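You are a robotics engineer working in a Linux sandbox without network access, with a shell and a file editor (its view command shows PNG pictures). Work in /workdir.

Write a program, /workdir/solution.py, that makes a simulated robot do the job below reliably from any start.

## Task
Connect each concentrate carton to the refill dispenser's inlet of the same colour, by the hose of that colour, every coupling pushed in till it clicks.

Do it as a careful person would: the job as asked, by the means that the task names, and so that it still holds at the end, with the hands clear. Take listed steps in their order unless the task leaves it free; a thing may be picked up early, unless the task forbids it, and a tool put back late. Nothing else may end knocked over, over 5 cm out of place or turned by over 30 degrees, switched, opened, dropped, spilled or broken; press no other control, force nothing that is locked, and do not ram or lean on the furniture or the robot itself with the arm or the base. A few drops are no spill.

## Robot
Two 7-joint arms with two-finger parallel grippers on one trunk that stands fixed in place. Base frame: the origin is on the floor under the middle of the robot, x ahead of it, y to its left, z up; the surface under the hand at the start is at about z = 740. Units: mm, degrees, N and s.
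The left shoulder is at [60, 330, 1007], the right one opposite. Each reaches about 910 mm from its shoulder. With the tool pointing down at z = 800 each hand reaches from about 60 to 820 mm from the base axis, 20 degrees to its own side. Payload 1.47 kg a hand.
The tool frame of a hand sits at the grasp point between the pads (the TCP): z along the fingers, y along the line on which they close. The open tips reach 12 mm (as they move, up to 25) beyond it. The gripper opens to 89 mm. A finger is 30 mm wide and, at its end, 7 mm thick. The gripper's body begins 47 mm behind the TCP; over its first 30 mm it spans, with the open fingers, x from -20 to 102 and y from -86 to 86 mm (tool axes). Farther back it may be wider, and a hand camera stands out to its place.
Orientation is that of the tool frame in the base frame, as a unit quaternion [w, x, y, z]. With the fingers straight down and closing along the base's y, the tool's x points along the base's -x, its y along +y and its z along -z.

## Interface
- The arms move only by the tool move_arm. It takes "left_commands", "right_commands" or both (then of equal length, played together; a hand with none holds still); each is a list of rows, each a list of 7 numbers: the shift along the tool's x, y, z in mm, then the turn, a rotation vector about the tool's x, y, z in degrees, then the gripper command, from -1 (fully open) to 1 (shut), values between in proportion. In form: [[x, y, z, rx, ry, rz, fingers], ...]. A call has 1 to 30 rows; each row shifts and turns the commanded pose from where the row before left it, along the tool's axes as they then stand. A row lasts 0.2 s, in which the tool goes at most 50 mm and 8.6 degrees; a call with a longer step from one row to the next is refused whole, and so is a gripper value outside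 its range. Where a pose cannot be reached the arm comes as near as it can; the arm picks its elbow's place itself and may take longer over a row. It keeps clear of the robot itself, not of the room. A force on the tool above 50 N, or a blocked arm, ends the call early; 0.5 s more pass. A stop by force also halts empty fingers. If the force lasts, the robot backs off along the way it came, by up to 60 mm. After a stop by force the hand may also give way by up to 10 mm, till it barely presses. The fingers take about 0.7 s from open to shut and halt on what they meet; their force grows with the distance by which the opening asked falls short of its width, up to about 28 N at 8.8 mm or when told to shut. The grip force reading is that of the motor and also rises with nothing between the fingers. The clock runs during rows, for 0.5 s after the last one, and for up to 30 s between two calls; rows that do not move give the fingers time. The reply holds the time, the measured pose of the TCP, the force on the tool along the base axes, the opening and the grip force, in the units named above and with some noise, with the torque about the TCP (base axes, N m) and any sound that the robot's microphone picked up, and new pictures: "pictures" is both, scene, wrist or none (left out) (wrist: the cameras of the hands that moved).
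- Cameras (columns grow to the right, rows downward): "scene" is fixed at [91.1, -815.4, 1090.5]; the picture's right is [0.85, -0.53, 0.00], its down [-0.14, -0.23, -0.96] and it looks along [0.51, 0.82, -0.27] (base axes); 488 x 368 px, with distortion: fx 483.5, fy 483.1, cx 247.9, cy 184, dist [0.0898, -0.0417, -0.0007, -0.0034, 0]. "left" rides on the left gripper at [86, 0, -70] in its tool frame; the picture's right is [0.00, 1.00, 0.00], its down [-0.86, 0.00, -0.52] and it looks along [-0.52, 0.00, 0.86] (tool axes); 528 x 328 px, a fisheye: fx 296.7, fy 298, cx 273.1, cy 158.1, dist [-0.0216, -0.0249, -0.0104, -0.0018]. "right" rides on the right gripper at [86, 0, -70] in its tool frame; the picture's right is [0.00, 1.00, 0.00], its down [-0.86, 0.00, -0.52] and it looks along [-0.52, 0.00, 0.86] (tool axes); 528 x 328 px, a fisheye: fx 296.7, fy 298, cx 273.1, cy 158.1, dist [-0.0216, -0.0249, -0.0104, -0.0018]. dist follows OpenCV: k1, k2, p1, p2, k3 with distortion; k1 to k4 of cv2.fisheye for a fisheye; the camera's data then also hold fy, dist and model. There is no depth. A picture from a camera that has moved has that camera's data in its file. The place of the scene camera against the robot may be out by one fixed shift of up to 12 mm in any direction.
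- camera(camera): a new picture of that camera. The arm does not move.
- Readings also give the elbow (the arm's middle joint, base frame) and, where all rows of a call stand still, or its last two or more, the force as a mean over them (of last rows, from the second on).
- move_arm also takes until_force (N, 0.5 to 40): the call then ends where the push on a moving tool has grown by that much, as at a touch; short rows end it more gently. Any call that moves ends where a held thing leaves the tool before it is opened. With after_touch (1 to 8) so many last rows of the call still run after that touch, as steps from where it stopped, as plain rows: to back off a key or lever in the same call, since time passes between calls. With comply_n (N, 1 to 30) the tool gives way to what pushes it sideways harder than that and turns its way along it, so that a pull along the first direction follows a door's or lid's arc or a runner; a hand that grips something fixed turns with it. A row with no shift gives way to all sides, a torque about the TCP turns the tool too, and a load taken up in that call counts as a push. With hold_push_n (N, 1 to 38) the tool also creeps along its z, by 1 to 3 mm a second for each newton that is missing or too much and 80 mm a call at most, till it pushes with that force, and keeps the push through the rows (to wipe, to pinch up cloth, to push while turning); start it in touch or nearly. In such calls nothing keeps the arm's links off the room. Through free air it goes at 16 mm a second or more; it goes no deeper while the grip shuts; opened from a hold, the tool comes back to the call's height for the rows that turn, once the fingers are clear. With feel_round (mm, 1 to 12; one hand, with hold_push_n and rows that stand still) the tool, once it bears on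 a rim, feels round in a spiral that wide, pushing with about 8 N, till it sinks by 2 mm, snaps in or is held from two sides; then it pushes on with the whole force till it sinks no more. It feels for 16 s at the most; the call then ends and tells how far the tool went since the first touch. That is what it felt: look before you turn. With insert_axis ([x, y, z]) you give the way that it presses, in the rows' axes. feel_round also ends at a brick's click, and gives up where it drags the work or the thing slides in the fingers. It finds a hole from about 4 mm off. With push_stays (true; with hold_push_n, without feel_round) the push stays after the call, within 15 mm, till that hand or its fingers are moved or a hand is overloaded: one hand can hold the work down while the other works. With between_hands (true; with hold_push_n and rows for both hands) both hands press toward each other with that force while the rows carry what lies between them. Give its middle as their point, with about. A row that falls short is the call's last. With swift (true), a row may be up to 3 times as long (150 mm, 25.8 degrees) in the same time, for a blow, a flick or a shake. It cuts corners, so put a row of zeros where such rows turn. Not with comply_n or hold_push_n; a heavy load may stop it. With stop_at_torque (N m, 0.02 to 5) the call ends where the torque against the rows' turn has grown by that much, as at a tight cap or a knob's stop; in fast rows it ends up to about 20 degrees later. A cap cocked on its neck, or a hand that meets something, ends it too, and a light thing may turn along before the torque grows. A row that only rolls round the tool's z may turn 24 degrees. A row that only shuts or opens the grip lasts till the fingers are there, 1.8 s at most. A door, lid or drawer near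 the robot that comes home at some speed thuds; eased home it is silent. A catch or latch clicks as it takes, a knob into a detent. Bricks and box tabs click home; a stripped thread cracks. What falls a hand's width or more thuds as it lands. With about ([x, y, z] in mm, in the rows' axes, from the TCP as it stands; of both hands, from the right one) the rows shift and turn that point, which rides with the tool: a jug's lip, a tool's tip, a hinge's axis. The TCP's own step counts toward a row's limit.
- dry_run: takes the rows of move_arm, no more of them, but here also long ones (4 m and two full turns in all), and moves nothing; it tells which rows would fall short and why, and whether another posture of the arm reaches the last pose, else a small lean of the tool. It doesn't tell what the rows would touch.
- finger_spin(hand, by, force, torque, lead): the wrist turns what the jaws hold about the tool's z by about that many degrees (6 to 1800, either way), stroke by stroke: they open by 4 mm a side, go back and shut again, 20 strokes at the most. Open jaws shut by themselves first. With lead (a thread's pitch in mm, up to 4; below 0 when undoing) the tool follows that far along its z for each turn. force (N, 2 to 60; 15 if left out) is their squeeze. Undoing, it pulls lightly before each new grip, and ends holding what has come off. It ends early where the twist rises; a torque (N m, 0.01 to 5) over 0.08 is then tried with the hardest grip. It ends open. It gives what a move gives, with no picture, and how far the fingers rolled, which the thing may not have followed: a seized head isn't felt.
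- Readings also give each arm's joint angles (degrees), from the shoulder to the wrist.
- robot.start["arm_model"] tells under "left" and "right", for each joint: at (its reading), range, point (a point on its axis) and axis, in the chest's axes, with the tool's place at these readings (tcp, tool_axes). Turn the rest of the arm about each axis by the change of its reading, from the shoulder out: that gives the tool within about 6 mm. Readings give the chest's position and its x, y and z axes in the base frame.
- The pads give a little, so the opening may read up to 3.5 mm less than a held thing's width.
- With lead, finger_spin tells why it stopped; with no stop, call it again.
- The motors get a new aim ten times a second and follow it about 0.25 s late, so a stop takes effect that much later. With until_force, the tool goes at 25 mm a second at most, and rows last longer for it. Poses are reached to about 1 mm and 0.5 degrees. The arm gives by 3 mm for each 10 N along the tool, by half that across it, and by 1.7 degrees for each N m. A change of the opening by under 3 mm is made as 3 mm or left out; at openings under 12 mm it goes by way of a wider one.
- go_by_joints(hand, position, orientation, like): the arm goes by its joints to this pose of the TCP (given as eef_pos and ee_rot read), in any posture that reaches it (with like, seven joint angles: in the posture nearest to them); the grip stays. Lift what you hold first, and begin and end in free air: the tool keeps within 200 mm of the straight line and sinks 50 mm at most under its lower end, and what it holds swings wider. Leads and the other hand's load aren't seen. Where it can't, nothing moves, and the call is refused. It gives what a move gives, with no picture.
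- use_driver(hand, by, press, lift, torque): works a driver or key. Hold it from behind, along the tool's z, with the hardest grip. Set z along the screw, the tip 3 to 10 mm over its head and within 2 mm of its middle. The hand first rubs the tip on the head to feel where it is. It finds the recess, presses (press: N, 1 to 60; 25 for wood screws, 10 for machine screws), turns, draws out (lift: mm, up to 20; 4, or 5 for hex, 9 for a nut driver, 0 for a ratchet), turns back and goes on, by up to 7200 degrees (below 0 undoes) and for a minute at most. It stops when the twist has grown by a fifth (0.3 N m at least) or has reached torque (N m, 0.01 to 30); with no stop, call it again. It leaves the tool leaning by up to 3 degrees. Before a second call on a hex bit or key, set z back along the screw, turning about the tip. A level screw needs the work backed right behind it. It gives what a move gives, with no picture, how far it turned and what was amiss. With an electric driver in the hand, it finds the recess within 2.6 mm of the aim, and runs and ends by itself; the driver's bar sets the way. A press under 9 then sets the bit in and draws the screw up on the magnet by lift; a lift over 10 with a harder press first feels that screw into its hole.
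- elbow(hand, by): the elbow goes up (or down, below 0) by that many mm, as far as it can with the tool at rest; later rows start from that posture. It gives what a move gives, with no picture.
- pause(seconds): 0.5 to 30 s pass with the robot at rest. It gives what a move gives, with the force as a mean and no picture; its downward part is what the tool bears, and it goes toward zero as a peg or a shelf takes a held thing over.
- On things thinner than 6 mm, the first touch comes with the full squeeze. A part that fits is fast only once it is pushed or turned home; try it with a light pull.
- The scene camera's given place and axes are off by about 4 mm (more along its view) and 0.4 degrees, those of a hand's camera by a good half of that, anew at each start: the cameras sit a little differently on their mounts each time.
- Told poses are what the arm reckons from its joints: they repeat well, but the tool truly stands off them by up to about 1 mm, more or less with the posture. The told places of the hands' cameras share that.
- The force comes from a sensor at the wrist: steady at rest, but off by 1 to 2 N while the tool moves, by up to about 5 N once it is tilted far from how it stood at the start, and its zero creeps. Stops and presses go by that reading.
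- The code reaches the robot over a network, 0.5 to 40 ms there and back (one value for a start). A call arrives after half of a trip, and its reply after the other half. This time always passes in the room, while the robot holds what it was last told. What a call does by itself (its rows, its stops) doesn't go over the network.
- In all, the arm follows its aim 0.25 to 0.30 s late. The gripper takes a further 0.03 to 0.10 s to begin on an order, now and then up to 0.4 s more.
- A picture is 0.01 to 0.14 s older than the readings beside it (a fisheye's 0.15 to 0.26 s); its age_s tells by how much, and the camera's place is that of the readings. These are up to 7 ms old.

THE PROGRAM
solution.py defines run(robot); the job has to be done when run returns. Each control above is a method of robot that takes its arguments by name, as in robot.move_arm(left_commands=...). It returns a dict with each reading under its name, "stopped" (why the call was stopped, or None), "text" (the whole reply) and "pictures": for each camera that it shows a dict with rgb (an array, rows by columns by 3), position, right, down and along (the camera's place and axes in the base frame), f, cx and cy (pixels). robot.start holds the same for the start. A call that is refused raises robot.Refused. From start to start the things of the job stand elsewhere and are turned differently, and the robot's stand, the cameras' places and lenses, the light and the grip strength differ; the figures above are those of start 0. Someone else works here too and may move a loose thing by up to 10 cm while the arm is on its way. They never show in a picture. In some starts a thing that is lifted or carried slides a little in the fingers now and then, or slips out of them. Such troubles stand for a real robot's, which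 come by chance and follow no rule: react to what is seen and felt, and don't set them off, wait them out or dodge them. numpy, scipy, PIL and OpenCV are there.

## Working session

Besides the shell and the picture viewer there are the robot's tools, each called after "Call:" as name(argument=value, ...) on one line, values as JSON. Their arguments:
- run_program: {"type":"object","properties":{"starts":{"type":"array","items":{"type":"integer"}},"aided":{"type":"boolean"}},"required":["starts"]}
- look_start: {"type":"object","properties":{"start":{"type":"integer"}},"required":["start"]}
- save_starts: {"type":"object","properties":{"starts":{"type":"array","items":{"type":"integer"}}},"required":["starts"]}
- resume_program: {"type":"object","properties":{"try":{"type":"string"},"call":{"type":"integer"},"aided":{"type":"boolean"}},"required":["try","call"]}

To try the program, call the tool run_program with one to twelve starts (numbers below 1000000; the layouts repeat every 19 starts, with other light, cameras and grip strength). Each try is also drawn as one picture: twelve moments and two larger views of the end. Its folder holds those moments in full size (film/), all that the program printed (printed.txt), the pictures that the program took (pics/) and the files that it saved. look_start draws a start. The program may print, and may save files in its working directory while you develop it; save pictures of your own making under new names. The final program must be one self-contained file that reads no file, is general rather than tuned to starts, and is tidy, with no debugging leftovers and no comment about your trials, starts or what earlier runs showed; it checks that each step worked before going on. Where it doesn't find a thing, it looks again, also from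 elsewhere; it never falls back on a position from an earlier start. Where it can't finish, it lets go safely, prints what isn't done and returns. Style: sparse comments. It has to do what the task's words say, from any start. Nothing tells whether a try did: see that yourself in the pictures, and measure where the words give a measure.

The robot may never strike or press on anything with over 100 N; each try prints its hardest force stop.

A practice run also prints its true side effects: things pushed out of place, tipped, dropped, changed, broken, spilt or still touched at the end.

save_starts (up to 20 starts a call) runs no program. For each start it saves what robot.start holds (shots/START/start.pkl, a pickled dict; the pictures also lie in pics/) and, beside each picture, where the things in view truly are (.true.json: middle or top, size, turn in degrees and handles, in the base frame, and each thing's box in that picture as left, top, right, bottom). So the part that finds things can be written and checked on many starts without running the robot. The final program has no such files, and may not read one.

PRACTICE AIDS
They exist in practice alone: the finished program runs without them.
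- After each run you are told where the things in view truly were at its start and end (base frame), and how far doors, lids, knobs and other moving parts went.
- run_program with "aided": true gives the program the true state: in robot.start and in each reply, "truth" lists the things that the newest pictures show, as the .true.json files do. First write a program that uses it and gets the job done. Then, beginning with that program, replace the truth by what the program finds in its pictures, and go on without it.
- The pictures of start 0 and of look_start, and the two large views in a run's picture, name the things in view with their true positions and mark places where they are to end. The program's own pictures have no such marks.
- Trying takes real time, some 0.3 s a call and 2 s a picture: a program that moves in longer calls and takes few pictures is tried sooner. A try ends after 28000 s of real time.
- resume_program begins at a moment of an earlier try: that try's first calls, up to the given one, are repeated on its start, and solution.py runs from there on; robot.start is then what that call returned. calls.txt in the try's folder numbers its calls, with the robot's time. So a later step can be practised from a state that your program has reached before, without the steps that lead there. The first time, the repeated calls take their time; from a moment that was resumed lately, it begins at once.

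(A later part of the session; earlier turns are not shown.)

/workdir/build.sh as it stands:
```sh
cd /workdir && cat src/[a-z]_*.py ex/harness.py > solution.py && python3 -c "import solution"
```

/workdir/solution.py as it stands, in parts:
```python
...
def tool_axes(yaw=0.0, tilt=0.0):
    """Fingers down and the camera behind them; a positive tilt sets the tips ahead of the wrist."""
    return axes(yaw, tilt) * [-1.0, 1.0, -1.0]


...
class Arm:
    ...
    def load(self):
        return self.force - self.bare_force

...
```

```bash
cd /workdir; for s in 95 97 100; do echo == $s $(grep -c snap runs/023_start$s/notes.txt); cat runs/023_start$s/printed.txt; grep -E "inject|missed|no click|snap|felt|FAILED|regrip" runs/023_start$s/notes.txt | cut -c1-110; done
```

```text
== 95 10
   inject: nose truly at [-0.  -1.5  4.3]
   no click: push 13 touch 1.1 depth 2.2 [-15.1   0.6   3.9]
   missed by [ 0.   0.6 11.3] [-15.2  -0.1   4. ]
   heard snap push 19 touch 5.5 depth 14.8 [-14.3   1.2   3.5]
   inject: nose truly at [-0.   3.2  0.3]
   no click: push 12 touch 0.7 depth 0.5 [-16.3  -1.8   5. ]
   missed by [0.  5.6 0.5] [-13.6  -2.    5.6]
   heard snap push 28 touch 3.4 depth 13.7 [-27.7  -2.6   5.6]
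   inject: nose truly at [-0.  -3.3 -1.1]
   no click: push 10 touch 0.1 depth 0.2 [-13.4  -3.2   3.2]
   missed by [ 0.  -5.  -1.5] [-13.3  -3.3   3.1]
   heard snap push 18 touch 3.6 depth 13.1 [-16.4  -1.    2.3]
   inject: nose truly at [-0.   2.2 -1.4]
   no click: push 11 touch 1.6 depth 1.6 [-13.9  -2.9   3.2]
   missed by [ 0.   2.7 -3.3] [-13.9  -2.9   3. ]
   heard snap push 24 touch 4.9 depth 14.4 [-19.7  -2.2   2.1]
   inject: nose truly at [-0.  -4.8 -1.5]
   no click: push 13 touch 0.3 depth 0.1 [-14.   -0.5   3.8]
   missed by [ 0.  -6.4  0.1] [-13.6  -0.4   3.7]
   no click: push 11 touch 0.2 depth 0.1 [-15.7  -0.9   5. ]
   missed by [ 0.  -1.3 -2.8] [-15.7  -0.9   5. ]
   heard snap push 28 touch 3.3 depth 13.1 [-21.6  -1.    3. ]
   inject: nose truly at [-0.   1.8  2.5]
   heard snap push 27 touch 3.6 depth 14.4 [-22.4  -2.5   1.6]
   inject: nose truly at [-0.   4.5 -2. ]
   no click: push 13 touch 1.4 depth 2.6 [-17.2   1.6   5.9]
   missed by [ 0.   5.9 -0.3] [-17.6   1.5   5.7]
   heard snap push 20 touch 6.1 depth 14.8 [-13.8  -0.2   2.5]
   inject: nose truly at [-0.  -3.7  2.8]
   no click: push 10 touch 1.4 depth 1.3 [-13.8  -0.7   3.7]
   missed by [ 0.  -4.4  2.3] [-13.6  -0.6   3.6]
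   heard snap push 24 touch 4.2 depth 14.4 [-17.9   1.2   1.6]
   inject: nose truly at [-0.   2.9 -2.3]
   no click: push 12 touch -1.0 depth -1.2 [-16.4  -3.4   3.6]
   missed by [ 0.   2.1 -3.6] [-12.7  -3.7   3.4]
   no click: push 12 touch -1.1 depth -1.2 [-16.3  -3.4   4.1]
   missed by [ 0.   6.4 -1.7] [-12.2  -3.8   3.5]
   no click: push 13 touch -1.1 depth -1.0 [-15.   -3.2   2.4]
   missed by [ 0.  -3.4 -2.2] [-11.9  -3.8   3.2]
   heard snap push 24 touch 1.5 depth 11.9 [-18.3  -0.4   1.4]
   inject: nose truly at [-0.   1.2  2.4]
   heard snap push 24 touch 3.6 depth 14.3 [-19.9   1.6   2.3]
== 97 10
   inject: nose truly at [-0.  -1.5  4.3]
   no click: push 10 touch 1.7 depth 1.7 [-14.3   1.9   4.2]
   missed by [0.  0.1 7.3] [-14.3   1.8   4.3]
   heard snap push 22 touch 4.6 depth 14.7 [-17.8   2.3   2.7]
   inject: nose truly at [-0.   3.2  0.3]
   no click: push 11 touch 1.2 depth 0.9 [-13.2  -1.2   2.6]
   missed by [ 0.   2.6 -3.1] [-12.9  -1.    2.6]
   no click: push 11 touch 1.0 depth 1.2 [-13.7  -1.5   2.2]
   missed by [ 0.   3.7 -1.2] [-13.7  -1.5   2.4]
   no click: push 10 touch 1.2 depth 1.1 [-13.2  -1.    2.6]
   missed by [0.  1.1 2.6] [-12.8  -0.9   2.4]
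   heard snap push 38 touch 4.4 depth 19.9 [-29.6   0.7  -0.5]
   inject: nose truly at [-0.  -3.3 -1.1]
   no click: push 10 touch 1.5 depth 1.4 [-13.5  -2.    3.4]
   missed by [ 0.  -0.3 -4.7] [-13.7  -2.1   3.1]
   no click: push 12 touch 1.4 depth 1.5 [-13.8  -2.4   3.1]
   missed by [ 0.  -2.9  8.6] [-13.9  -2.6   3.2]
   no click: push 11 touch 1.8 depth 1.5 [-15.8  -2.    4.5]
   missed by [ 0.  -4.1 -3.3] [-15.4  -2.1   4. ]
   heard snap push 29 touch 4.1 depth 14.6 [-22.1  -1.2   2.2]
   inject: nose truly at [-0.   2.2 -1.4]
   heard snap push 18 touch 1.4 depth 14.3 [-14.2  -1.8   2.8]
   inject: nose truly at [-0.  -4.8 -1.5]
   no click: push 7 touch 2.9 depth 3.6 [-13.1  -1.1   3.7]
   missed by [ 0.  -3.2 -2.6] [-14.   -1.1   3.5]
   no click: push 12 touch 3.8 depth 3.5 [-16.   -1.6   5. ]
   missed by [ 0.  -4.7 -4.6] [-15.8  -1.4   4.9]
   no click: push 10 touch 3.6 depth 3.7 [-14.4  -1.2   3.9]
   missed by [ 0.  -0.6  7.4] [-14.9  -1.1   3.8]
   heard snap push 20 touch 6.7 depth 15.8 [-15.6  -0.8   3.6]
   inject: nose truly at [-0.   1.8  2.5]
   no click: push 13 touch 0.9 depth 1.3 [-16.8  -4.4   3.7]
   missed by [0.  2.3 7.7] [-14.   -3.9   3.1]
   no click: push 11 touch 1.1 depth 1.3 [-13.4  -3.1   1.9]
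   missed by [ 0.  -0.8 -5.7] [-13.2  -2.8   2. ]
   heard snap push 22 touch 4.2 depth 14.1 [-17.3  -3.    0.5]
   inject: nose truly at [-0.   4.5 -2. ]
   no click: push 10 touch 0.8 depth 1.7 [-13.5  -0.1   4.2]
   missed by [0.  5.5 1. ] [-13.9   0.    4. ]
   no click: push 11 touch 2.3 depth 2.2 [-13.6  -0.3   5.9]
   missed by [ 0.   2.  -4.7] [-13.5  -0.4   5.9]
   heard snap push 23 touch 4.2 depth 14.8 [-18.6   0.4   3.2]
   inject: nose truly at [-0.  -3.7  2.8]
   no click: push 12 touch 1.4 depth 2.2 [-15.9   0.1   4.7]
   missed by [ 0.  -6.  -0.7] [-15.8   0.3   4.7]
   heard snap push 20 touch 4.9 depth 14.4 [-17.5   1.4   1.6]
   inject: nose truly at [-0.   2.9 -2.3]
   no click: push 10 touch 2.1 depth 1.9 [-13.2   2.6   3.2]
   missed by [ 0.  -2.4  0.8] [-13.8   2.9   3. ]
   no click: push 12 touch 1.7 depth 2.0 [-15.4   3.4   4.1]
   missed by [-0.   4.9 -2.2] [-14.5   3.4   3.8]
   heard snap push 15 touch 5.8 depth 14.8 [-14.8   1.    3.5]
   inject: nose truly at [-0.   1.2  2.4]
   heard snap push 26 touch 3.7 depth 14.7 [-18.8  -0.4   0.7]
== 100 10
   inject: nose truly at [-0.  -1.5  4.3]
   no click: push 11 touch 1.3 depth 1.4 [-14.8   2.2   4.7]
   missed by [0.  0.1 8.2] [-14.8   2.1   4.6]
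   heard snap push 23 touch 4.1 depth 14.7 [-17.8   1.4   2.2]
   inject: nose truly at [-0.   3.2  0.3]
   no click: push 13 touch 1.9 depth 2.0 [-17.4   0.    5.6]
   missed by [ 0.   6.9 -1. ] [-17.1   0.2   5.4]
   heard snap push 21 touch 5.3 depth 14.5 [-19.1   0.9   3.8]
   inject: nose truly at [-0.  -3.3 -1.1]
   regrip 0.0
   inject: nose truly at [-0.   2.2 -1.4]
   no click: push 11 touch 1.3 depth 1.3 [-14.4  -2.1   4.1]
   missed by [ 0.   3.2 -7.2] [-14.6  -2.3   4.2]
   heard snap push 19 touch 1.3 depth 14.1 [-14.3  -0.6  -0.1]
   inject: nose truly at [-0.  -4.8 -1.5]
   no click: push 12 touch 1.1 depth 0.6 [-15.2  -0.4   3.7]
   missed by [ 0.  -4.2 -6.5] [-14.6  -0.5   3.4]
   heard snap push 32 touch 0.9 depth 13.9 [-25.5   0.3   1.2]
   inject: nose truly at [-0.   1.8  2.5]
   heard snap push 27 touch 3.1 depth 13.9 [-19.1  -1.3   1. ]
   inject: nose truly at [-0.   4.5 -2. ]
   no click: push 9 touch 1.8 depth 1.9 [-13.4   2.5   3.2]
   missed by [0.  5.7 1.3] [-13.4   2.2   3.1]
   no click: push 9 touch 2.1 depth 2.0 [-13.    2.    3.5]
   missed by [ 0.   2.7 -4.4] [-13.    1.9   3.3]
   heard snap push 29 touch 3.8 depth 14.8 [-23.1   0.4   1.2]
   inject: nose truly at [-0.  -3.7  2.8]
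   no click: push 9 touch 0.7 depth 0.6 [-14.   -0.8   4.4]
   missed by [-0.  -2.7 -4.9] [-13.3  -1.3   4.2]
   no click: push 12 touch 0.8 depth 0.5 [-13.9   0.5   3.5]
   missed by [ 0.  -4.3  1.7] [-13.5   0.1   4. ]
   no click: push 12 touch 0.4 depth 0.7 [-14.3  -0.1   4.6]
   missed by [ 0.  -1.9 -1.2] [-13.8  -0.1   4.6]
   no click: push 12 touch 0.6 depth 0.5 [-15.6  -0.2   4.3]
   missed by [ 0.  -0.1  5.2] [-15.6  -0.2   4.4]
   felt [ 8.1 -1.  -1.9] None
   heard snap push 22 touch 7.6 depth 13.2 [-15.9   0.    3.1]
   inject: nose truly at [-0.   2.9 -2.3]
   no click: push 13 touch -2.1 depth -1.8 [-16.4   2.8   4.6]
   missed by [ 0.   2.7 -5.5] [-9.5  2.7  4.1]
   heard snap push 23 touch 1.2 depth 11.2 [-18.7   1.8   1.8]
   inject: nose truly at [-0.   1.2  2.4]
   heard snap push 31 touch 5.4 depth 15.9 [-23.3  -0.4  -0.9]
   inject: nose truly at [-0.   3.   1.1]
   regrip 18.3
   heard snap push 34 touch 5.5 depth 11.8 [-27.5   0.5   2.2]
```

```bash
cd /workdir; cat t26.py | head -30; grep -B8 -A3 "regrip" runs/023_start100/notes.txt | cut -c1-170
```

```text
import pickle,numpy as np,sys
from scipy.spatial.transform import Rotation as R
import solution as S
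np.set_printoptions(precision=1,suppress=True,linewidth=200)
L=pickle.load(open(f'runs/{sys.argv[1]}/log.pkl','rb'))
sn=[i for i,(n,kw,r) in enumerate(L) if 'snap' in str(r.get('heard'))]
for k in map(int,sys.argv[2].split(',')):
    i=sn[k];h='left' if 'left_commands' in L[i][1] else 'right'
    j=i
    while abs(L[j][2][h+'_ft_force'][0])>2.5: j-=1
    f0=np.array(L[j-1][2][h+'_ft_force']) if L[j-1][0]!='camera' else 0;t0=np.array(L[j][2][h+'_wrist_torque']);p0=np.array(L[i+3][2][h+'_eef_pos'])
    print('--',k,h,p0)
    for m in list(range(j,i,max(1,(i-j)//7)))+[i-1,i,i+3]:
        r=L[m][2];T=R.from_quat(np.roll(r[h+'_ee_rot'],-1)).as_matrix()@S.tool_axes(0,12).T;f=np.array(r[h+'_ft_force'])-f0
        t=np.array(r[h+'_wrist_torque'])-t0-np.cross([.03,0,-.0206],f)
        print(m,np.array(r[h+'_eef_pos'])-p0,'F',f,'Tnose',(t*100).round(),'rot',R.from_matrix(T).as_rotvec(True))
-- 201 right yellow [ 443.4 -144.7  750.7] -2 plug [ 530. -263.  780.]
   socket yellow [ 542. -263.  780.] (([ 544.1, -260.7,  780.1]), (0.9), 1.0)
   coupling [ 443.6 -144.3  748.8] ypr [-1.3  2.5  0.2] 0.98
   entry 1.3 0.0 0.0 0.0
   stop 213 ('right', ([ 430.4, -143.4,  773.6]), ([-1.7,  0.2, -0.8])) stopped in row 11 (right hand): the force on the tool changed by as mu
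   carried [-0.1  0.2 -0.3]
   in hand [0.4 0.  5.8] 0.5 2.0
   inject: nose truly at [-0.  -3.3 -1.1]
   regrip 0.0
survey 282 pi(38,115,2)-6/0.9/30 pu(77,132,2)-15/1.0/30 bl(129,379,1)17/1.0/30 bl(96,273,2)3/1.0/30 gr(96,-109,1)0/1.0/30 gr(97,-189,1)-1/1.0/30 ye(89,-62,3)32/0.9/30 ye(
plan 7.3 ye2~-320 ye1~-244 gr1>-8 gr2>-167 ye1>-86 ye2>-260 bl2>-47 bl1>244 pu2>31 pi1>154 | bl2/pu2 ye1/gr1 ye1/gr2 | pi1:0.4 pu2:3.6
-- 283 right yellow [ 523.4 -257.9  749. ] -8 park [ 453.  -320.7  749. ]
--
plan 0.2 bl1>244 |  | 
-- 957 left blue [306.3 242.3 751.4] 96 plug [536. 244. 780.]
   socket blue [548. 244. 780.] (([547.4, 242.5, 780. ]), (-0.4), 1.0)
   coupling [308.3 242.6 749.5] ypr [96.2  1.4  0.7] 0.98
   entry 0.0 0.0 0.0 0.0
   carried [ 0.  -0.1 -0.5]
   in hand [0.4 0.  0.5] -0.5 -5.0
   inject: nose truly at [-0.   3.   1.1]
   regrip 18.3
   heard snap push 34 touch 5.5 depth 11.8 [-27.5   0.5   2.2]
survey 1060 
cpu 106 calls 1060
```

```bash
cd /workdir; cat > t35.py <<'EOF'
import pickle,numpy as np,sys
from scipy.spatial.transform import Rotation as R
import solution as S
np.set_printoptions(precision=1,suppress=True,linewidth=200)
L=pickle.load(open(f'runs/{sys.argv[1]}/log.pkl','rb'));h=sys.argv[2]
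for m in range(int(sys.argv[3]),int(sys.argv[4]),int(sys.argv[5]) if len(sys.argv)>5 else 1):
    r=L[m][2]
    if h+'_ft_force' not in r: continue
    T=R.from_quat(np.roll(r[h+'_ee_rot'],-1)).as_matrix()@S.tool_axes(0,12).T
    print(m,np.array(r[h+'_eef_pos']),'F',np.array(r[h+'_ft_force']),'T',np.array(r[h+'_wrist_torque'])*100,'rot',R.from_matrix(T).as_rotvec(True),r[h+'_width'],r.get('heard') or '')
EOF
python t35.py 023_start100 right 220 275 2; echo; python t35.py 023_start100 left 975 1040 3
```

```text
222 [ 497.2 -263.5  805.1] F [-1.9  0.4 -1.2] T [ -5. -33.  -2.] rot [0.2 0.1 0.1] 18.0 
224 [ 498.4 -263.5  806.1] F [-1.9  0.5 -1. ] T [ -7. -32.  -3.] rot [-0.2  0.1  0.1] 18.0 
226 [ 499.4 -264.5  805. ] F [-1.9  0.9 -1.1] T [-13. -31.  -3.] rot [ 0.2 -0.1  0.1] 18.0 
228 [ 503.9 -264.8  805. ] F [-2.1  0.5 -1. ] T [ -5. -33.  -3.] rot [ 0.2 -0.1  0.1] 18.0 
230 [ 507.9 -264.5  804.3] F [-6.6  0.3 -0.3] T [ -4. -18.  -1.] rot [0.  0.2 0. ] 18.0 
232 [ 511.  -264.6  804.2] F [-7.1  0.3 -0.1] T [ -3. -24.  -2.] rot [ 0.4 -0.4 -0.1] 18.0 
234 [ 511.3 -264.6  804.6] F [-13.    0.5   2.3] T [ -6. -18.  -3.] rot [0.2 0.3 0. ] 18.0 
236 [ 511.5 -264.1  803.6] F [-20.3   1.3   4.3] T [-2. -7.  1.] rot [-0.   0.5  0.2] 18.0 
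238 [ 511.4 -263.5  802.9] F [-25.1   2.    4.5] T [-3. 14. -1.] rot [ 0.2 -0.   0.3] 18.0 
240 [ 511.5 -263.5  803. ] F [-29.2   1.6   5.5] T [-1.  8.  0.] rot [0.1 0.2 0.4] 18.0 
242 [ 511.9 -262.9  802.7] F [-31.8   1.7   4.9] T [ 0. 22.  4.] rot [-0.1  0.1 -0. ] 18.0 
244 [ 511.9 -263.1  802.7] F [-34.2   1.6   3.9] T [-2. 40. -5.] rot [-0.   0.2  0.2] 18.0 
246 [ 512.  -263.   802.8] F [-37.6   1.2   4.3] T [-5. 40. -3.] rot [-0.   0.4  0.2] 18.0 
248 [ 512.1 -263.   802.6] F [-40.4   1.8   4. ] T [-3. 47. -1.] rot [-0.   0.1  0.1] 18.0 
250 [ 513.2 -262.9  802.5] F [-40.1   1.1   3.7] T [-4. 49. -6.] rot [-0.2  0.2  0.1] 18.0 
252 [ 514.2 -262.7  802.3] F [-40.3   2.    3.5] T [-4. 49. -1.] rot [-0.4 -0.1  0.1] 18.0 
254 [ 515.1 -263.   802.1] F [-40.5   2.8   4. ] T [-1. 45.  0.] rot [-0.3  0.1  0.2] 18.0 
256 [ 515.5 -262.7  802.2] F [-40.5   2.1   4.1] T [-2. 44. -1.] rot [-0.4  0.1  0.1] 18.0 
258 [ 516.1 -262.9  801.9] F [-40.5   1.7   4.1] T [-4. 43. -3.] rot [-0.3  0.3 -0. ] 18.0 
260 [ 517.2 -262.8  801.6] F [-40.6   1.7   4. ] T [-4. 47. -7.] rot [-0.4 -0.   0.1] 18.0 
262 [ 517.2 -262.8  801.6] F [-31.7   0.9  -7. ] T [-6. 65. -6.] rot [-0.4 -0.1  0.1] 18.0 
264 [ 518.1 -262.4  807.8] F [-21.2  -0.5  -3.8] T [-7. 19. -4.] rot [ 0.  -0.9 -0.1] 18.0 
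266 [ 518.1 -261.9  810.7] F [-11.6   0.1  -3.7] T [-8.  1. -4.] rot [-0.2 -0.3 -0. ] 18.0 
268 [ 518.2 -261.8  811.9] F [-2.   0.4 -0.5] T [ -6. -31.  -2.] rot [ 0.  -0.5 -0.1] 26.0 
270 [ 509.5 -260.7  800.9] F [-1.8  0.6 -0.6] T [ -9. -30.  -3.] rot [ 0.3  0.2 -0.2] 26.0 
272 [ 509.5 -260.7  800.9] F [-1.8  0.9 -0.6] T [-12. -31.  -4.] rot [ 0.3  0.2 -0.2] 26.0 
274 [ 493.8 -261.1  878.1] F [-1.7  0.6 -0.5] T [ -9. -28.  -3.] rot [ 0.3  0.2 -0.2] 88.7 

975 [501.  242.3 800.9] F [ 0.3 -0.8 -0.2] T [10.  2.  6.] rot [0.1 0.1 0.1] 18.0 
978 [501.1 242.3 800.6] F [ 0.2 -0.9 -0.3] T [11.  1.  4.] rot [ 0.1 -0.   0.1] 18.0 
981 [499.7 245.8 801.8] F [ 0.1 -1.  -0.3] T [10.  0.  7.] rot [-0.2 -5.1 -0.1] 18.0 
984 [507.  245.8 802.3] F [ 0.1 -1.  -0.3] T [12.  1.  6.] rot [-0.2 -5.2 -0. ] 18.0 
987 [511.1 246.2 800.9] F [-6.  -0.4  1. ] T [11.  5.  9.] rot [-0.1 -4.6 -0.1] 18.0 
990 [511.5 246.3 798.8] F [-14.8  -0.4   2.6] T [11. 16. 12.] rot [-0.2 -5.1 -0. ] 18.0 
993 [511.7 246.3 798.6] F [-24.2  -0.2   5.3] T [13. 25. 14.] rot [-0.1 -4.4 -0.1] 18.0 
996 [511.7 246.2 798. ] F [-31.3  -0.8   5.9] T [10. 32. 13.] rot [ 0.1 -4.7 -0.2] 18.0 
999 [519.  244.3 798.2] F [-17.7  -4.4  -3.1] T [ 5. 53. -6.] rot [-0.3 -5.5 -0.5] 18.0 
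1002 [519.4 244.2 798.4] F [-29.3  -3.1   3.3] T [ 6. 52. -1.] rot [ 0.1 -4.9 -0.3] 18.0 
1005 [519.7 244.1 798.5] F [-34.9  -2.4   5.1] T [ 7. 58.  0.] rot [ 0.  -4.8 -0.3] 18.0 
1008 [520.2 244.3 798.6] F [-38.4  -1.6   4.2] T [ 8. 74.  1.] rot [ 0.2 -4.9 -0.7] 18.0 
1011 [521.4 244.1 798.5] F [-38.6  -1.5   4. ] T [10. 72.  3.] rot [ 0.2 -4.8 -0.7] 18.0 
1014 [523.3 244.  798.3] F [-38.5  -1.6   4. ] T [ 9. 76.  0.] rot [ 0.3 -5.1 -0.3] 18.0 
1017 [524.3 243.8 798.5] F [-38.5  -1.7   4. ] T [ 9. 73.  3.] rot [ 0.3 -4.9 -0.3] 18.0 
1020 [524.3 243.9 798.8] F [-14.   -1.5  -8.6] T [12. 65.  5.] rot [ 0.  -5.5 -0.3] 18.0 
1023 [524.  243.7 798.9] F [-5.  -0.1 -7.1] T [10. 43.  6.] rot [-0.1 -5.4 -0.1] 18.0 
1026 [513.9 242.8 800.6] F [ 0.2 -0.8  0. ] T [12.  3.  3.] rot [0.  0.1 0. ] 26.0 
1029 [514.  243.1 800.7] F [-8.6 -0.2  4.5] T [14.  3. 10.] rot [0.1 0.4 0. ] 18.0 
1032 [514.1 242.9 800.6] F [-18.4  -0.2   7.9] T [15. 14. 10.] rot [0.6 0.2 0.1] 18.0 
1035 [514.5 243.3 800.6] F [-26.8   0.3   9. ] T [11. 30. 11.] rot [ 0.4  0.1 -0.2] 18.0 
1038 [514.9 243.4 800.6] F [-29.7   0.6   6.6] T [12. 44. 10.] rot [ 0.4  0.2 -0.2] 18.0 
```

```bash
cd /workdir; sh build.sh; tail -3 solution.py | cut -c1-80
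```

```text
    ends, spots, seats, counts = (p[0] for p in schedule(layout, plan[None]))
    return '%.1f ' % plan_costs(layout, plan[None])[0] + ' '.join('%s%s%d' % (N[
        + ' | ' + ' '.join(N[a] + '/' + N[b] for a, b in np.argwhere(layout.over
```

Call:
run_program(starts=[120,122,123,124,125])

```text
start 120: the program ran to its end; ended at 1586 s after 832 calls; force stops 0; side effects: none; picture: runs/024_start120/film.png
truly, at the start (base frame, mm): purple hose middle [334.0, 28.0, 747.0]; purple hose coupling middle [457.0, 108.0, 749.0], turned -72.0 degrees; purple hose coupling middle [471.0, 25.0, 750.0], turned -73.0 degrees; blue hose middle [282.0, 187.0, 744.0]; blue hose coupling middle [390.0, 277.0, 749.0], turned -67.0 degrees; blue hose coupling middle [422.0, 204.0, 749.0], turned -67.0 degrees; pink hose middle [353.0, -28.0, 744.0]; pink hose coupling middle [501.0, -36.0, 749.0], turned -108.0 degrees; pink hose coupling middle [461.0, -104.0, 749.0], turned -104.0 degrees; green hose middle [312.0, -418.0, 744.0]; green hose coupling middle [451.0, -395.0, 749.0], turned -64.0 degrees; green hose coupling middle [417.0, -323.0, 749.0], turned -64.0 degrees; yellow hose middle [365.0, -274.0, 744.0]; yellow hose coupling middle [509.0, -300.0, 749.0], turned -77.0 degrees; yellow hose coupling middle [490.0, -222.0, 749.0], turned -77.0 degrees; whitener carton middle [633.0, -265.0, 790.0], turned -90.0 degrees
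truly, at the end (base frame, mm): purple hose middle [422.0, 87.0, 763.0]; purple hose coupling middle [537.0, 242.0, 780.0], turned -85.0 degrees; purple hose coupling middle [538.0, -65.0, 780.0], turned -91.0 degrees; blue hose middle [421.0, 1.0, 767.0]; blue hose coupling middle [539.0, 146.0, 781.0], turned -90.0 degrees; blue hose coupling middle [539.0, -145.0, 780.0], turned -90.0 degrees; pink hose middle [406.0, 6.0, 758.0]; pink hose coupling middle [539.0, 55.0, 780.0], turned -90.0 degrees; pink hose coupling middle [538.0, -25.0, 780.0], turned -89.0 degrees; green hose middle [406.0, -184.0, 760.0]; green hose coupling middle [538.0, -265.0, 780.0], turned -90.0 degrees; green hose coupling middle [539.0, -105.0, 780.0], turned -89.0 degrees; yellow hose middle [409.0, -257.0, 760.0]; yellow hose coupling middle [540.0, -355.0, 780.0], turned -90.0 degrees; yellow hose coupling middle [539.0, -185.0, 780.0], turned -89.0 degrees; sweeper wheel middle [540.0, 582.0, 770.0], turned -90.0 degrees

start 122: the program ran to its end; ended at 1737 s after 920 calls; force stops 0; side effects: none; picture: runs/024_start122/film.png
truly, at the start (base frame, mm): purple hose middle [293.0, 211.0, 745.0]; purple hose coupling middle [435.0, 216.0, 749.0], turned -105.0 degrees; purple hose coupling middle [409.0, 126.0, 749.0], turned -111.0 degrees; blue hose middle [280.0, 247.0, 748.0]; blue hose coupling middle [326.0, 395.0, 750.0], turned -31.0 degrees; blue hose coupling middle [417.0, 294.0, 750.0], turned -54.0 degrees; pink hose middle [341.0, -1.0, 747.0]; pink hose coupling middle [472.0, 66.0, 749.0], turned -77.0 degrees; pink hose coupling middle [473.0, -11.0, 749.0], turned -76.0 degrees; green hose middle [319.0, -298.0, 744.0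]; green hose coupling middle [458.0, -269.0, 749.0], turned -62.0 degrees; green hose coupling middle [420.0, -199.0, 749.0], turned -62.0 degrees; yellow hose middle [301.0, -108.0, 746.0]; yellow hose coupling middle [441.0, -149.0, 749.0], turned -93.0 degrees; yellow hose coupling middle [431.0, -88.0, 750.0], turned -99.0 degrees; floor cleaner carton middle [632.0, 245.0, 790.0], turned -90.0 degrees
truly, at the end (base frame, mm): purple hose middle [424.0, 187.0, 760.0]; purple hose coupling middle [539.0, 338.0, 780.0], turned -89.0 degrees; purple hose coupling middle [539.0, 36.0, 780.0], turned -92.0 degrees; blue hose middle [421.0, 103.0, 762.0]; blue hose coupling middle [539.0, 244.0, 780.0], turned -89.0 degrees; blue hose coupling middle [539.0, -44.0, 780.0], turned -92.0 degrees; pink hose middle [431.0, 52.0, 764.0]; pink hose coupling middle [539.0, 155.0, 780.0], turned -90.0 degrees; pink hose coupling middle [539.0, 75.0, 780.0], turned -88.0 degrees; green hose middle [406.0, -82.0, 763.0]; green hose coupling middle [539.0, -165.0, 780.0], turned -91.0 degrees; green hose coupling middle [539.0, -5.0, 780.0], turned -90.0 degrees; yellow hose middle [419.0, -130.0, 760.0]; yellow hose coupling middle [538.0, -259.0, 780.0], turned -94.0 degrees; yellow hose coupling middle [539.0, -84.0, 780.0], turned -92.0 degrees; bleach carton middle [633.0, 339.0, 790.0], turned -90.0 degrees

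start 123: the program ran to its end; ended at 1293 s after 668 calls; force stops 0; side effects: none; picture: runs/024_start123/film.png
truly, at the start (base frame, mm): purple hose middle [386.0, 104.0, 744.0]; purple hose coupling middle [527.0, 114.0, 749.0], turned -102.0 degrees; purple hose coupling middle [510.0, 36.0, 749.0], turned -102.0 degrees; blue hose middle [448.0, 155.0, 747.0]; blue hose coupling middle [555.0, 221.0, 749.0], turned -58.0 degrees; blue hose coupling middle [597.0, 153.0, 749.0], turned -58.0 degrees; pink hose middle [458.0, -49.0, 744.0]; pink hose coupling middle [593.0, -6.0, 749.0], turned -89.0 degrees; pink hose coupling middle [594.0, -86.0, 749.0], turned -89.0 degrees; green hose middle [367.0, -203.0, 744.0]; green hose coupling middle [484.0, -282.0, 749.0], turned -108.0 degrees; green hose coupling middle [508.0, -206.0, 749.0], turned -108.0 degrees; yellow hose middle [468.0, -246.0, 750.0]; yellow hose coupling middle [598.0, -206.0, 749.0], turned -60.0 degrees; yellow hose coupling middle [558.0, -136.0, 749.0], turned -60.0 degrees; hand wash carton middle [732.0, 55.0, 790.0], turned -90.0 degrees
truly, at the end (base frame, mm): purple hose middle [523.0, 87.0, 762.0]; purple hose coupling middle [639.0, 235.0, 780.0], turned -89.0 degrees; purple hose coupling middle [639.0, -64.0, 780.0], turned -91.0 degrees; blue hose middle [524.0, 15.0, 764.0]; blue hose coupling middle [639.0, 145.0, 780.0], turned -88.0 degrees; blue hose coupling middle [639.0, -144.0, 780.0], turned -91.0 degrees; pink hose middle [507.0, 4.0, 757.0]; pink hose coupling middle [639.0, 56.0, 779.0], turned -90.0 degrees; pink hose coupling middle [639.0, -24.0, 780.0], turned -90.0 degrees; green hose middle [507.0, -183.0, 761.0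]; green hose coupling middle [639.0, -265.0, 780.0], turned -90.0 degrees; green hose coupling middle [639.0, -104.0, 780.0], turned -90.0 degrees; yellow hose middle [507.0, -278.0, 763.0]; yellow hose coupling middle [639.0, -355.0, 780.0], turned -90.0 degrees; yellow hose coupling middle [637.0, -184.0, 780.0], turned -89.0 degrees; sweeper wheel middle [640.0, 582.0, 770.0], turned -90.0 degrees

start 124: the program ran to its end; ended at 1285 s after 655 calls; force stops 0; side effects: none; picture: runs/024_start124/film.png
truly, at the start (base frame, mm): purple hose middle [445.0, 48.0, 744.0]; purple hose coupling middle [570.0, 118.0, 749.0], turned -75.0 degrees; purple hose coupling middle [576.0, 62.0, 749.0], turned -66.0 degrees; blue hose middle [436.0, 251.0, 744.0]; blue hose coupling middle [562.0, 314.0, 749.0], turned -80.0 degrees; blue hose coupling middle [576.0, 235.0, 749.0], turned -80.0 degrees; pink hose middle [430.0, -39.0, 748.0]; pink hose coupling middle [568.0, -27.0, 749.0], turned -99.0 degrees; pink hose coupling middle [560.0, -72.0, 749.0], turned -89.0 degrees; green hose middle [433.0, -420.0, 744.0]; green hose coupling middle [571.0, -389.0, 749.0], turned -61.0 degrees; green hose coupling middle [533.0, -319.0, 749.0], turned -61.0 degrees; yellow hose middle [471.0, -126.0, 746.0]; yellow hose coupling middle [547.0, -249.0, 749.0], turned -135.0 degrees; yellow hose coupling middle [585.0, -195.0, 749.0], turned -139.0 degrees; floor cleaner carton middle [732.0, 145.0, 790.0], turned -90.0 degrees
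truly, at the end (base frame, mm): purple hose middle [523.0, 85.0, 760.0]; purple hose coupling middle [639.0, 234.0, 780.0], turned -89.0 degrees; purple hose coupling middle [639.0, -64.0, 780.0], turned -92.0 degrees; blue hose middle [533.0, 4.0, 777.0]; blue hose coupling middle [638.0, -144.0, 780.0], turned -90.0 degrees; blue hose coupling middle [639.0, 145.0, 780.0], turned -89.0 degrees; pink hose middle [523.0, -37.0, 759.0]; pink hose coupling middle [639.0, 55.0, 780.0], turned -89.0 degrees; pink hose coupling middle [639.0, -25.0, 780.0], turned -89.0 degrees; green hose middle [507.0, -184.0, 762.0]; green hose coupling middle [640.0, -265.0, 780.0], turned -90.0 degrees; green hose coupling middle [639.0, -105.0, 780.0], turned -90.0 degrees; yellow hose middle [530.0, -216.0, 761.0]; yellow hose coupling middle [639.0, -355.0, 780.0], turned -91.0 degrees; yellow hose coupling middle [637.0, -184.0, 780.0], turned -92.0 degrees; sweeper wheel middle [640.0, 582.0, 770.0], turned -90.0 degrees

start 125: the program ran to its end; ended at 1918 s after 952 calls; force stops 0; side effects: none; picture: runs/024_start125/film.png
truly, at the start (base frame, mm): purple hose middle [392.0, 60.0, 744.0]; purple hose coupling middle [504.0, 146.0, 749.0], turned -69.0 degrees; purple hose coupling middle [533.0, 71.0, 749.0], turned -69.0 degrees; blue hose middle [367.0, 321.0, 744.0]; blue hose coupling middle [505.0, 293.0, 749.0], turned -118.0 degrees; blue hose coupling middle [468.0, 223.0, 749.0], turned -118.0 degrees; pink hose middle [477.0, 66.0, 752.0]; pink hose coupling middle [607.0, 46.0, 749.0], turned -108.0 degrees; pink hose coupling middle [582.0, -31.0, 749.0], turned -108.0 degrees; green hose middle [450.0, -347.0, 744.0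]; green hose coupling middle [589.0, -322.0, 749.0], turned -63.0 degrees; green hose coupling middle [553.0, -250.0, 749.0], turned -63.0 degrees; yellow hose middle [451.0, -165.0, 744.0]; yellow hose coupling middle [591.0, -177.0, 749.0], turned -78.0 degrees; yellow hose coupling middle [575.0, -98.0, 749.0], turned -78.0 degrees
truly, at the end (base frame, mm): purple hose middle [523.0, 135.0, 761.0]; purple hose coupling middle [639.0, 286.0, 780.0], turned -90.0 degrees; purple hose coupling middle [639.0, -14.0, 780.0], turned -92.0 degrees; blue hose middle [528.0, 65.0, 769.0]; blue hose coupling middle [637.0, 202.0, 780.0], turned -91.0 degrees; blue hose coupling middle [639.0, -94.0, 780.0], turned -92.0 degrees; pink hose middle [510.0, 75.0, 764.0]; pink hose coupling middle [639.0, 105.0, 780.0], turned -90.0 degrees; pink hose coupling middle [639.0, 26.0, 780.0], turned -90.0 degrees; green hose middle [507.0, -135.0, 759.0]; green hose coupling middle [639.0, -214.0, 779.0], turned -91.0 degrees; green hose coupling middle [639.0, -54.0, 780.0], turned -90.0 degrees; yellow hose middle [506.0, -205.0, 759.0]; yellow hose coupling middle [637.0, -297.0, 780.0], turned -95.0 degrees; yellow hose coupling middle [639.0, -134.0, 780.0], turned -90.0 degrees; sweeper wheel middle [640.0, 632.0, 770.0], turned -90.0 degrees
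```

```bash
cd /workdir; cat > st.sh <<'EOF'
for d in runs/$1*; do echo "== $d snaps $(grep -c snap $d/notes.txt) moves $(grep -c '^-- ' $d/notes.txt) tugs $(grep -c '^-- tug' $d/notes.txt)"; cat $d/printed.txt; grep -E "missed|no click|felt|FAILED|regrip|swung|shove|seat |probe|width|hooked|tug held|refused" $d/notes.txt | cut -c1-130; done
EOF
sh st.sh 024
```

```text
== runs/024_start120 snaps 10 moves 17 tugs 0
   seat doubtful purple [546.9 238.6 779.9] 0.243814139548864 0.42150378
   seat moved purple [546.9 238.6 779.9] [535.9 242.1 781.7] 5.28324094775823
   no click: push 8 touch 1.9 depth 3.1 [-13.1   1.2   4.1]
   missed by [ 0.  -3.  -5.9] [-12.4   0.7   2.3]
   no click: push 12 touch 2.8 depth 2.7 [-16.1   0.9   5.2]
   missed by [ 0.   3.3 -4.6] [-15.9   0.9   4.9]
   no click: push 12 touch 2.8 depth 2.7 [-16.2   1.1   5.4]
   missed by [ 0.  -0.2 -7. ] [-16.1   1.    5.3]
== runs/024_start122 snaps 10 moves 18 tugs 1
FAILED pick
   probe back 12.1 [-0.7  0.3 -0.4]
   no click: push 11 touch 2.0 depth 3.0 [-14.4   1.1   5.9]
   missed by [ 0.   0.9 -2.6] [-14.5   1.2   5.7]
   regrip 18.0
== runs/024_start123 snaps 10 moves 14 tugs 0
FAILED pick
== runs/024_start124 snaps 10 moves 14 tugs 0
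FAILED pick
== runs/024_start125 snaps 10 moves 26 tugs 9
   no click: push 12 touch -1.8 depth -1.5 [-17.7  -2.7   4.9]
   missed by [-0.   1.4 -1.6] [-13.   -2.1   4.9]
FAILED carry
   seat doubtful blue [649.5 195.  779.6] 0.017400793731212616 0.10920402
   seat moved blue [649.5 195.  779.6] [636.  201.4 782.9] -0.7326349959006109
   hooked [-2.3 -0.5 -0. ]
```

```bash
cd /workdir; ls runs/024_start123; grep -E "^-- |heard|in hand|socket " runs/024_start123/notes.txt | grep -A4 "yellow.*plug" | cut -c1-150;  grep -E "^-- |heard|in hand|socket " runs/024_start124/notes.txt | grep -A4 "yellow.*plug" | cut -c1-150
```

```text
calls.txt
film
film.png
log.pkl
notes.txt
pics
printed.txt
scenes.pkl
solution.py
-- 72 right yellow [ 595.8 -207.5  749.5] 29 plug [ 635. -353.  780.]
   socket yellow [ 647. -353.  780.] (([ 649.2, -355.2,  779.7]), (0.2), 1.0)
   in hand [-0.1 -0.   0.3] -0.5 2.0
   heard snap push 24 touch 5.8 depth 15.6 [-17.4   0.2   2.1]
-- 125 right yellow [ 556.3 -138.9  750.9] 36 park [ 555.  -233.9  749. ]
--
-- 456 right yellow [ 593.9 -209.8  749.8] 24 plug [ 638. -185.  780.]
   socket yellow [ 650. -185.  780.] (([ 649.5, -185.2,  779.4]), (0.2), 1.0)
   in hand [-0.2 -0.  -0.4] -0.25 0.0
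   heard snap push 18 touch 4.2 depth 12.2 [-14.9  -1.1   3.3]
-- 509 right green [ 590.1 -301.8  748.7] -31 plug [ 638. -266.  780.]
-- 17 right yellow [ 584.1 -195.   749.3] -47 plug [ 638. -188.  780.]
   socket yellow [ 650. -188.  780.] (([ 649.4, -185.5,  779.9]), (-0.2), 1.0)
   in hand [ 0.3 -0.   0.4] -0.25 -1.0
   heard snap push 18 touch 4.1 depth 13.1 [-16.9  -2.    2.7]
-- 68 left purple [567.5 115.6 752.5] 14 park [555.  189.4 749. ]
--
-- 501 right yellow [ 545.1 -310.8  749.7] -51 plug [ 632. -353.  780.]
   socket yellow [ 644. -353.  780.] (([ 649.1, -355.7,  780.1]), (-0.7), 1.0)
   in hand [-0.4  0.  -0.1] -0.5 -1.0
   heard snap push 14 touch 4.3 depth 15.2 [-14.5  -0.7   2.2]
-- 552 left purple [557.9 173.  750.8] 49 plug [638. 235. 780.]
```

```bash
cd /workdir; python - <<'EOF'
import pickle,numpy as np
for run in ('024_start123','024_start124'):
    L=pickle.load(open(f'runs/{run}/log.pkl','rb'))
    sn=[i for i,(n,kw,r) in enumerate(L) if 'snap' in str(r.get('heard'))]
    for i in sn:
        h='left' if 'left_commands' in L[i][1] else 'right'
        print(run[-3:],i,h[0],'y %.0f'%L[i][2][h+'_eef_pos'][1],' '.join('%.1f/%.0f'%(L[m][2][h+'_eef_pos'][0]-600,-L[m][2][h+'_ft_force'][0])+('*' if m==i else '') for m in range(i-6,i+4)))
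EOF
```

```text
123 53 r y -25 18.0/7 18.0/9 18.9/10 19.1/15 19.8/17 20.2/20 24.2/15* 24.1/6 24.1/4 24.3/3
123 106 r y -355 19.7/11 20.3/14 20.5/16 21.0/18 21.5/21 21.7/24 25.6/17* 25.6/9 25.6/5 25.5/3
123 217 r y -145 17.6/8 17.8/11 18.3/15 18.7/18 19.2/20 19.7/23 23.8/17* 23.7/4 23.7/3 23.9/3
123 303 l y 235 18.2/13 18.4/16 18.7/19 18.8/21 19.6/23 20.0/27 23.6/18* 23.7/10 23.6/4 23.6/2
123 358 l y 144 18.3/8 18.9/11 19.2/14 19.6/17 20.1/19 20.4/22 24.1/16* 24.3/6 24.5/5 24.5/3
123 410 r y -105 17.7/11 18.3/14 18.6/18 18.6/19 19.6/23 19.8/24 23.9/19* 23.9/10 23.8/5 23.9/3
123 491 r y -185 17.5/4 18.2/7 18.7/10 18.9/12 19.8/16 20.3/17 22.6/14* 22.7/6 22.8/3 22.9/2
123 542 r y -265 17.9/7 17.9/10 18.9/14 19.4/15 19.7/19 20.2/22 23.9/17* 23.8/7 23.9/4 23.9/4
123 598 r y -64 18.4/13 18.8/15 19.3/18 19.5/21 20.2/25 21.1/25 24.4/16* 24.6/9 24.6/4 24.6/3
123 652 l y 55 12.9/10 13.4/13 13.9/15 14.5/18 14.8/20 15.0/24 18.8/18* 18.7/9 18.3/4 18.6/3
124 50 r y -185 18.0/5 18.8/8 19.3/11 19.6/12 20.1/15 21.1/18 23.7/15* 23.7/6 23.6/4 23.6/2
124 159 l y 55 18.3/8 19.3/10 19.8/14 19.9/16 20.2/19 20.8/21 25.0/15* 24.9/8 24.8/6 24.7/4
124 216 r y -25 18.8/13 19.5/16 19.8/20 20.2/22 20.5/24 21.3/25 24.8/17* 24.7/10 24.7/6 24.8/4
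124 298 l y -64 19.7/14 19.9/16 20.6/18 20.7/21 21.1/22 22.0/22 25.0/21* 24.9/9 24.8/8 24.8/3
124 351 r y -104 19.2/7 19.4/9 20.1/13 20.8/16 21.2/18 23.6/17 25.2/17* 25.3/8 25.3/4 25.3/3
124 404 l y 146 19.3/11 19.8/15 20.2/17 20.7/20 21.1/24 21.6/25 25.4/18* 25.3/8 25.4/6 25.3/5
124 483 r y -265 18.5/10 18.8/11 19.5/16 19.9/19 20.2/20 20.6/24 24.8/16* 24.6/8 24.5/3 24.6/4
124 534 r y -355 17.7/8 19.0/8 19.4/12 19.9/14 20.8/17 22.8/15 25.0/15* 25.0/8 24.9/3 24.9/1
124 585 l y 235 19.1/11 19.2/12 19.7/16 20.0/18 20.7/22 21.1/24 25.1/18* 25.1/9 25.0/4 25.1/4
124 640 l y -144 18.5/9 19.3/11 19.6/13 20.1/15 20.5/18 22.6/16 24.1/16* 24.0/10 24.2/4 24.2/5
```

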